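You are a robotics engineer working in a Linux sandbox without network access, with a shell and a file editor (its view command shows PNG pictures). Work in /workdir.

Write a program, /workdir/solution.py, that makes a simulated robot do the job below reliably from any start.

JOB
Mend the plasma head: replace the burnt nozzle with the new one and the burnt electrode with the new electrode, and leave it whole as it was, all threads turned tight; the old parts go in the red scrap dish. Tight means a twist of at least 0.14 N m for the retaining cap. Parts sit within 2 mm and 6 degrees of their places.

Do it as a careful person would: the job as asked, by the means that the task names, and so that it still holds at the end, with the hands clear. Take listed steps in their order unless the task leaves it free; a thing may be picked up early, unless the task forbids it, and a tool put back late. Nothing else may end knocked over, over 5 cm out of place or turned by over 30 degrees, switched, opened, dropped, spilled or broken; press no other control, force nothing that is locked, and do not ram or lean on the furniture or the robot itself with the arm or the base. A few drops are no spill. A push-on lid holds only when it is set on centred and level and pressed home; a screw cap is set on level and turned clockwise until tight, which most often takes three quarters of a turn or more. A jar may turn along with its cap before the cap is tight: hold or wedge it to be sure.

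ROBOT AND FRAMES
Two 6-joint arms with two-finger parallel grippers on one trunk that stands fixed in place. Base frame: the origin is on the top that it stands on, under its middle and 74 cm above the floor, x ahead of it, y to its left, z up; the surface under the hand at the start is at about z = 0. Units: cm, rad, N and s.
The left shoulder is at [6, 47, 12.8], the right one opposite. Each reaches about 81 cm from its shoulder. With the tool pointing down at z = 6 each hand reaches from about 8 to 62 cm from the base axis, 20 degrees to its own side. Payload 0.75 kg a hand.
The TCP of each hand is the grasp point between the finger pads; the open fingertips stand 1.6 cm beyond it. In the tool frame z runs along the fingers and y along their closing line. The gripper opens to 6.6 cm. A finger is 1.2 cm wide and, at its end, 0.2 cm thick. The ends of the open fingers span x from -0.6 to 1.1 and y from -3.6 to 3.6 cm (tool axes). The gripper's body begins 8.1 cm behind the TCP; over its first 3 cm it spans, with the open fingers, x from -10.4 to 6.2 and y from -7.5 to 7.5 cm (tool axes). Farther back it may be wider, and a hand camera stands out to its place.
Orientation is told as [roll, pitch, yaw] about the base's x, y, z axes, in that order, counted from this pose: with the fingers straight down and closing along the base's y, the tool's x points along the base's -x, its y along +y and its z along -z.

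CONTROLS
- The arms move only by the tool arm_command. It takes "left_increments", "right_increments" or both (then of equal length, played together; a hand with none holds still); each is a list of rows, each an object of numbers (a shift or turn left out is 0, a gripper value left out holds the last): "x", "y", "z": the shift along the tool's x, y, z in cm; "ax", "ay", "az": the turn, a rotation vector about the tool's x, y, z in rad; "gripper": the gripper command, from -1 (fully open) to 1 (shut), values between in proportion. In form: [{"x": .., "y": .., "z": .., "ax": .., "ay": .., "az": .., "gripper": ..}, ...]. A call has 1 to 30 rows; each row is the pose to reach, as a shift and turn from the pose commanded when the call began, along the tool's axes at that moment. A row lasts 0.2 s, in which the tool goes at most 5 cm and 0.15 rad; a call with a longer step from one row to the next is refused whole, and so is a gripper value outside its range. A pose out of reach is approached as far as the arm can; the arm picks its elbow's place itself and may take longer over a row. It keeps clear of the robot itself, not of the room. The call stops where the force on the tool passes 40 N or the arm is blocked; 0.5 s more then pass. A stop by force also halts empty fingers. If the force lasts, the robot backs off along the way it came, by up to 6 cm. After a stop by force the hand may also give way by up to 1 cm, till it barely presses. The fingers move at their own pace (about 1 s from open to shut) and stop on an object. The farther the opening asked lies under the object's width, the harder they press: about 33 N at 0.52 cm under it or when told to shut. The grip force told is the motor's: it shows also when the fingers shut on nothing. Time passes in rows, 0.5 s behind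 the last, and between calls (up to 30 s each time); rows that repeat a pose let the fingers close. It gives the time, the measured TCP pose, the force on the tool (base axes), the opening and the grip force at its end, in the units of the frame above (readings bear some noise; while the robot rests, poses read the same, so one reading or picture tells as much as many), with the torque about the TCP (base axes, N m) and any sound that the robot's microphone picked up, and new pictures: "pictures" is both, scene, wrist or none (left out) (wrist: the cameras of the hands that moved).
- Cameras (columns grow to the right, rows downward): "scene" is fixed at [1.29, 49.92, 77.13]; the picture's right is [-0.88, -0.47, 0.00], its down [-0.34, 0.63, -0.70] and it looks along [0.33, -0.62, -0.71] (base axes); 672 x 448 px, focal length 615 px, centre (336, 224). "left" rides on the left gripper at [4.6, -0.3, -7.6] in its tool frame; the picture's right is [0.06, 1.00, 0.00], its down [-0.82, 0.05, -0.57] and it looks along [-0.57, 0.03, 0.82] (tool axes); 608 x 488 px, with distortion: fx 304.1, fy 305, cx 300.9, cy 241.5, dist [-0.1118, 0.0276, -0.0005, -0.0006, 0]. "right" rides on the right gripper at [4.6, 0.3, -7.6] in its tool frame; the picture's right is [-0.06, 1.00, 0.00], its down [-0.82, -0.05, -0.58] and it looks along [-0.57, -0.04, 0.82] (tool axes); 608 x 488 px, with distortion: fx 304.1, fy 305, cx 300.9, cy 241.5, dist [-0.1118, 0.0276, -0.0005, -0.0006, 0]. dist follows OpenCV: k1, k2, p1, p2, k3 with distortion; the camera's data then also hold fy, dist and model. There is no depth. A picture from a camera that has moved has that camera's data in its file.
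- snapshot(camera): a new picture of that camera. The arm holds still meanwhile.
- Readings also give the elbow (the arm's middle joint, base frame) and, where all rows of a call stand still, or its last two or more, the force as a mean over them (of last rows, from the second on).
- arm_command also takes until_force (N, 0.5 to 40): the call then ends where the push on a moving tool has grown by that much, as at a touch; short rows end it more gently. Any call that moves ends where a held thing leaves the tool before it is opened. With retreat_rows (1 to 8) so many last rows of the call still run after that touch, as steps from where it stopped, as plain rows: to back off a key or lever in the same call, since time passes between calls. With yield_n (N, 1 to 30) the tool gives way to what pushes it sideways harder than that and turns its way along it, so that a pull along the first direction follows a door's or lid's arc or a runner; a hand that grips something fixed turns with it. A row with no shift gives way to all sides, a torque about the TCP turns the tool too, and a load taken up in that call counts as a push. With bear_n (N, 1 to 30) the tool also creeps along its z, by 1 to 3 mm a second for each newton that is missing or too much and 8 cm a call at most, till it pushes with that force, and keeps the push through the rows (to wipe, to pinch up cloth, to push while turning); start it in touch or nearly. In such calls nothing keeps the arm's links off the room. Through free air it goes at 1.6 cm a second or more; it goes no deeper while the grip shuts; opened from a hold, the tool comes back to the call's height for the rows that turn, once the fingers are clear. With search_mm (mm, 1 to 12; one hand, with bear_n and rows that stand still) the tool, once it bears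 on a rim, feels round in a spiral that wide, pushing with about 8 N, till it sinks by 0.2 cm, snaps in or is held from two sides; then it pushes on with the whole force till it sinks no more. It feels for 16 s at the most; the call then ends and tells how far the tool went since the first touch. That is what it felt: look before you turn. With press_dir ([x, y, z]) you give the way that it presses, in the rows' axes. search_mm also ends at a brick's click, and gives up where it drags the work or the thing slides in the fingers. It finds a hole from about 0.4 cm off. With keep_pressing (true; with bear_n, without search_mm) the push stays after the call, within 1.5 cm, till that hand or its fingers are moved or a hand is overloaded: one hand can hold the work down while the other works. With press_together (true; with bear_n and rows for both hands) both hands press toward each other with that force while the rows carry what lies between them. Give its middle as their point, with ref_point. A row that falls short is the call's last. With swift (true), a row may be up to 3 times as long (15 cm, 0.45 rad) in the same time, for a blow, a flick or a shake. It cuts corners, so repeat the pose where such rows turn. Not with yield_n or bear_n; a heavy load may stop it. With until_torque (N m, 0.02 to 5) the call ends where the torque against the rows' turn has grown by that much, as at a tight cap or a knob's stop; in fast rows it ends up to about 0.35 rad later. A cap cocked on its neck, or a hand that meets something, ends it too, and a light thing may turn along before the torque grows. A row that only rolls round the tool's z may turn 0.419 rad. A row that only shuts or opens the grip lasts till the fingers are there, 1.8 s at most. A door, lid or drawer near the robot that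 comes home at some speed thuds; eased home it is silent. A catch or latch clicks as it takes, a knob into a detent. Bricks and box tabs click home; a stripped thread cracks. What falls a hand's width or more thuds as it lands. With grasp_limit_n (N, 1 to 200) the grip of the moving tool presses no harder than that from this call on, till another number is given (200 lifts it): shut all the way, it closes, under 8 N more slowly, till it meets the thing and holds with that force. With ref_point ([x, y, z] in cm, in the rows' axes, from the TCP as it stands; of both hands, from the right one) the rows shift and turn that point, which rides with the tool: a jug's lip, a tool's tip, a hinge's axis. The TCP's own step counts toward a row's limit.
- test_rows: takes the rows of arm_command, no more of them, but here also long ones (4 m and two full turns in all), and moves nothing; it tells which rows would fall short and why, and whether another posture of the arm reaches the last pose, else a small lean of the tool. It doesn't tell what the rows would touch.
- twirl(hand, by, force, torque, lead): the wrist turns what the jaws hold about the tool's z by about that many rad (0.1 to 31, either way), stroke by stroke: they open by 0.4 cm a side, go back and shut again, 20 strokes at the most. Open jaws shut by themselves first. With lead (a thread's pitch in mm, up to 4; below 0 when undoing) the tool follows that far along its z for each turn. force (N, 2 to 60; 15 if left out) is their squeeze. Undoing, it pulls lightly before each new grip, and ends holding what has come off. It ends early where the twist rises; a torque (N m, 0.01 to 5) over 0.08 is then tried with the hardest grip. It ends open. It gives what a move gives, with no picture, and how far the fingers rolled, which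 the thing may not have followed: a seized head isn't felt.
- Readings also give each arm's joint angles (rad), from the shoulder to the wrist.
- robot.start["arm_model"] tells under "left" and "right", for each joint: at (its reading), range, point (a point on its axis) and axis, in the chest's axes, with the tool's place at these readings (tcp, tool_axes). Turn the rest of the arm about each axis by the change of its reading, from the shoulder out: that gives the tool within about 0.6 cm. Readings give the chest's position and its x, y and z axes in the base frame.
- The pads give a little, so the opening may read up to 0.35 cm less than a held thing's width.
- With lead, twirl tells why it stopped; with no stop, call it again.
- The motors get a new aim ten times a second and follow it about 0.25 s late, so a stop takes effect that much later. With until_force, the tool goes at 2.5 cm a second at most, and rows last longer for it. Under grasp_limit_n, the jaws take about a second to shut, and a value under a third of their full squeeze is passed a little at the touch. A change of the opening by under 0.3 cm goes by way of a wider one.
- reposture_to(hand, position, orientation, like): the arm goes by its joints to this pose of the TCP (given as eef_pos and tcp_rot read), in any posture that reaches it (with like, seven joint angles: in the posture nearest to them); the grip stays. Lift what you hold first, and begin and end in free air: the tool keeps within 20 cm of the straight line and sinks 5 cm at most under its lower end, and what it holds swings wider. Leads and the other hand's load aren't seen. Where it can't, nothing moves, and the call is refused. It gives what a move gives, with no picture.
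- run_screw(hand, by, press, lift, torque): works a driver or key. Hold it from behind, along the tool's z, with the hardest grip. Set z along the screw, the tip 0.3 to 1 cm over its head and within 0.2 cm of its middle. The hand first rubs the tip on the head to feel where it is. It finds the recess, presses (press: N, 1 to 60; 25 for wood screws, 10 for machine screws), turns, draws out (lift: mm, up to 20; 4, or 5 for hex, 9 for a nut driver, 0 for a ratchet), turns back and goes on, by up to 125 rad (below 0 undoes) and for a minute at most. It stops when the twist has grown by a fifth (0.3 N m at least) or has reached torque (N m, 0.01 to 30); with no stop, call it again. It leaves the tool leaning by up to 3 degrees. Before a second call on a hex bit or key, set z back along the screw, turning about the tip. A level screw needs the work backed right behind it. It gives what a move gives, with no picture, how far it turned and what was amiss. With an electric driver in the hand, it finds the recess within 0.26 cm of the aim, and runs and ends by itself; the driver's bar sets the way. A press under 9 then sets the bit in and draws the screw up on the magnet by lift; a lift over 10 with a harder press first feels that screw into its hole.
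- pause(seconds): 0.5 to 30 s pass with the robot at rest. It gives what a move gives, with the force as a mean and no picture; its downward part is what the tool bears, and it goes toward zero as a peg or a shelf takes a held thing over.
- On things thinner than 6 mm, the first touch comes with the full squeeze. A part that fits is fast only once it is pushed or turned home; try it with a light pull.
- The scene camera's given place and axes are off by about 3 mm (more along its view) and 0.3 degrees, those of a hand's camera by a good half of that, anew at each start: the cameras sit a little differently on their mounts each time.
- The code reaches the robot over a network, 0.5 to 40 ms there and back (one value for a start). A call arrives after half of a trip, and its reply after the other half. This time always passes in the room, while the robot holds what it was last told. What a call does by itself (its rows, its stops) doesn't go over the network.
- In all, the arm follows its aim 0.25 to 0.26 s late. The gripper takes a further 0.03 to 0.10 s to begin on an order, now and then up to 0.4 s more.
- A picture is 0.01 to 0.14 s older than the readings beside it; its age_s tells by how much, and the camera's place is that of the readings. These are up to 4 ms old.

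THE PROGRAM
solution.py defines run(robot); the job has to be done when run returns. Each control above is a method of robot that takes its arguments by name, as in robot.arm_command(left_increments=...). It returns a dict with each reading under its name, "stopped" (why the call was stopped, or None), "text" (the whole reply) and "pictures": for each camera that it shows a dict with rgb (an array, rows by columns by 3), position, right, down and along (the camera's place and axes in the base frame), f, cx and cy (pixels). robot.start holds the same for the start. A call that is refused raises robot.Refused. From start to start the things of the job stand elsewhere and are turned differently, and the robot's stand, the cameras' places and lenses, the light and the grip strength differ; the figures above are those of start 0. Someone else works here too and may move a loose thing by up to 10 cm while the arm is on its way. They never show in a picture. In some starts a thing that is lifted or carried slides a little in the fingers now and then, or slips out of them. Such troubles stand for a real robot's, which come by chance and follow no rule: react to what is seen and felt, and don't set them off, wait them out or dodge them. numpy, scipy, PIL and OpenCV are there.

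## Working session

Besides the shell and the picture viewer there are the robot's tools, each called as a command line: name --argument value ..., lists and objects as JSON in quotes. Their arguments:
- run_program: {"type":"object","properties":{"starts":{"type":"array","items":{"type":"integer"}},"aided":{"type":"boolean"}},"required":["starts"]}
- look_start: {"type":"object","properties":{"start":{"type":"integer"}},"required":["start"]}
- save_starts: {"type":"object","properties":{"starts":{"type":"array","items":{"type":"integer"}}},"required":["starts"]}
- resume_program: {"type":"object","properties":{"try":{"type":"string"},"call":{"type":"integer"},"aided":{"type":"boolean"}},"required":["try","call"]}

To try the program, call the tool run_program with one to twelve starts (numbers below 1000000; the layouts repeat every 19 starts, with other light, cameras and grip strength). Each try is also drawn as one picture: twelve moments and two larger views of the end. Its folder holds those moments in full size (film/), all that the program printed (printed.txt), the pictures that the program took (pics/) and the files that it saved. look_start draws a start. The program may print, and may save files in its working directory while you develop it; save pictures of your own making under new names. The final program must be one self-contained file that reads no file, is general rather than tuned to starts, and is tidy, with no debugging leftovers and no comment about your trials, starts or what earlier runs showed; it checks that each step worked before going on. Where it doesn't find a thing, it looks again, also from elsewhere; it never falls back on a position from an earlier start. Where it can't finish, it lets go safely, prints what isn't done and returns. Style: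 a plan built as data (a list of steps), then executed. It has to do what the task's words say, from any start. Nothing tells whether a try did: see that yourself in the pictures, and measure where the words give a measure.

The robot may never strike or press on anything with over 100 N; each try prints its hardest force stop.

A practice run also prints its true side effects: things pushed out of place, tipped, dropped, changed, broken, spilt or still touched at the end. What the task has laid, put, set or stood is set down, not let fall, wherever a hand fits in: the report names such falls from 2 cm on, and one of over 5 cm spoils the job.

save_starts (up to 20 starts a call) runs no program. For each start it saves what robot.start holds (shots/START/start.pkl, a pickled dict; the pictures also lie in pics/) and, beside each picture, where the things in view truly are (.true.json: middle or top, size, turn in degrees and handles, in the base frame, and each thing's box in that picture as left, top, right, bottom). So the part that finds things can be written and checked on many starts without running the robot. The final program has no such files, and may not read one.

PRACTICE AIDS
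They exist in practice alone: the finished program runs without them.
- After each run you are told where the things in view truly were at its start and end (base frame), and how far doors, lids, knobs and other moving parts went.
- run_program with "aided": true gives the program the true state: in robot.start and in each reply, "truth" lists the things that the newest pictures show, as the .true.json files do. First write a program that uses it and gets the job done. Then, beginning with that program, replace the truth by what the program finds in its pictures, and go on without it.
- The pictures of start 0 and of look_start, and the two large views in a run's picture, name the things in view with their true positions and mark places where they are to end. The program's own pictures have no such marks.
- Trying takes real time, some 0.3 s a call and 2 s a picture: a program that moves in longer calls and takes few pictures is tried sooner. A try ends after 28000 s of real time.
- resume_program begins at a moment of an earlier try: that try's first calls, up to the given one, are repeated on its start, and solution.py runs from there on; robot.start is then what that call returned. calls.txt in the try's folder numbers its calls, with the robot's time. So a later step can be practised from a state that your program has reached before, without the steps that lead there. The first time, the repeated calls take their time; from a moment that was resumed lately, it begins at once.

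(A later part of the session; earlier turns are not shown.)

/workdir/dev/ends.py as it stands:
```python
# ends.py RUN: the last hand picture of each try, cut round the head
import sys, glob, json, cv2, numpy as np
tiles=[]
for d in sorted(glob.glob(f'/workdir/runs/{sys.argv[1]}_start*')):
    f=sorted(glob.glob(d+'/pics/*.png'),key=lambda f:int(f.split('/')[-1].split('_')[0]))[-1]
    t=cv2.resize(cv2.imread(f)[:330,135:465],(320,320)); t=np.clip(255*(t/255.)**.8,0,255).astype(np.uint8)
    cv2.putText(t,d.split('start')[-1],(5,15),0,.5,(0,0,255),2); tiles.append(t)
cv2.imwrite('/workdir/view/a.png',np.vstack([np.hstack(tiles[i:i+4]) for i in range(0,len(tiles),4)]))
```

```bash
cd /workdir && cmp solution.py /tmp/final_v22.py && echo same && python3 -m py_compile solution.py && wc -l solution.py && grep -nE "open\(|pickle|truth|np\.load|imread|imwrite" solution.py | head; python3 dev/ends.py 044 && ls -la view/a.png
```

```text
same
1896 solution.py
-rw-r--r-- 1 agent agent 1543086 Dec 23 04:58 view/a.png
```

View /workdir/view/a.png

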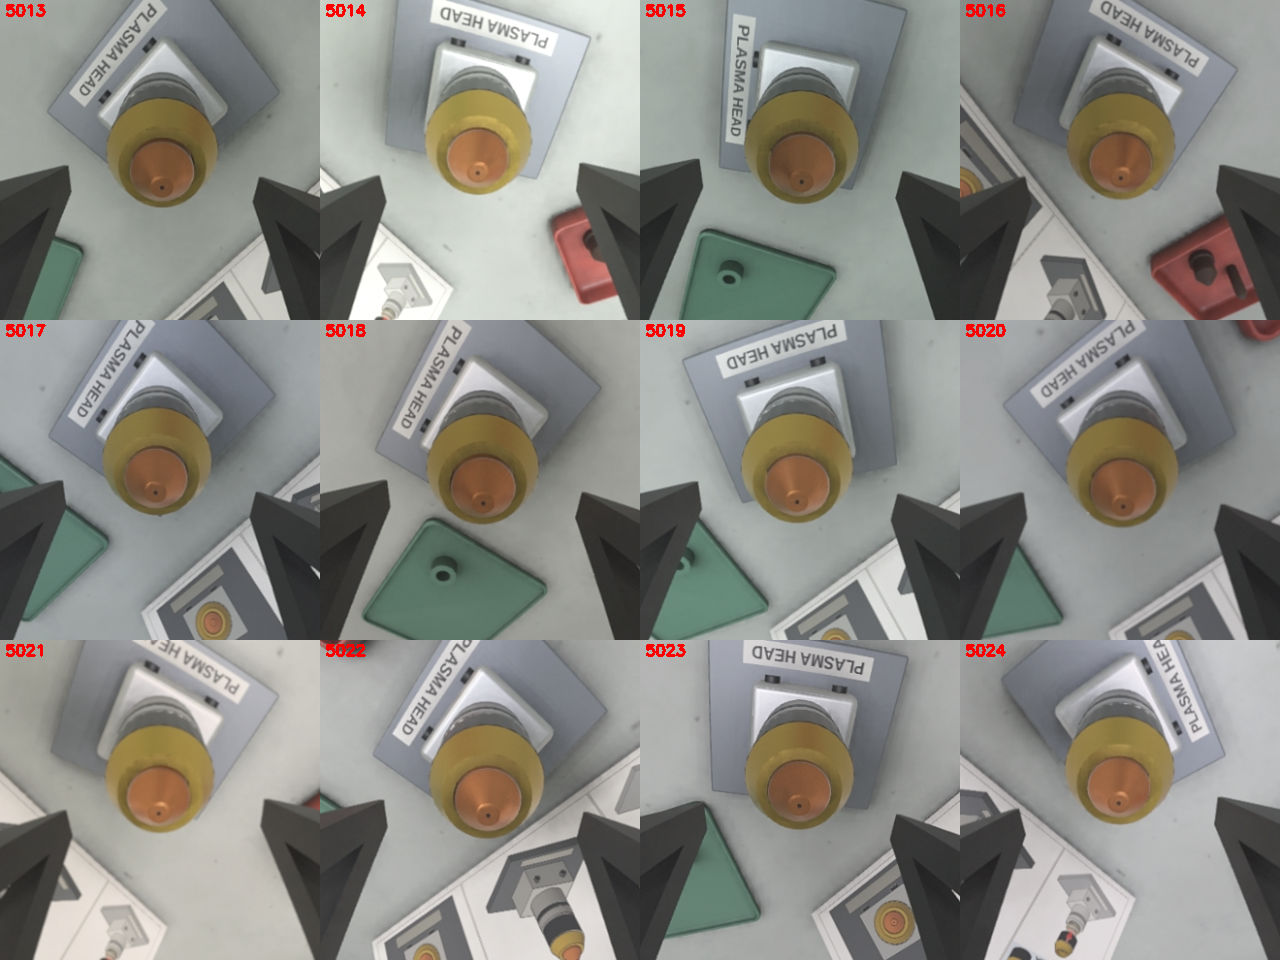

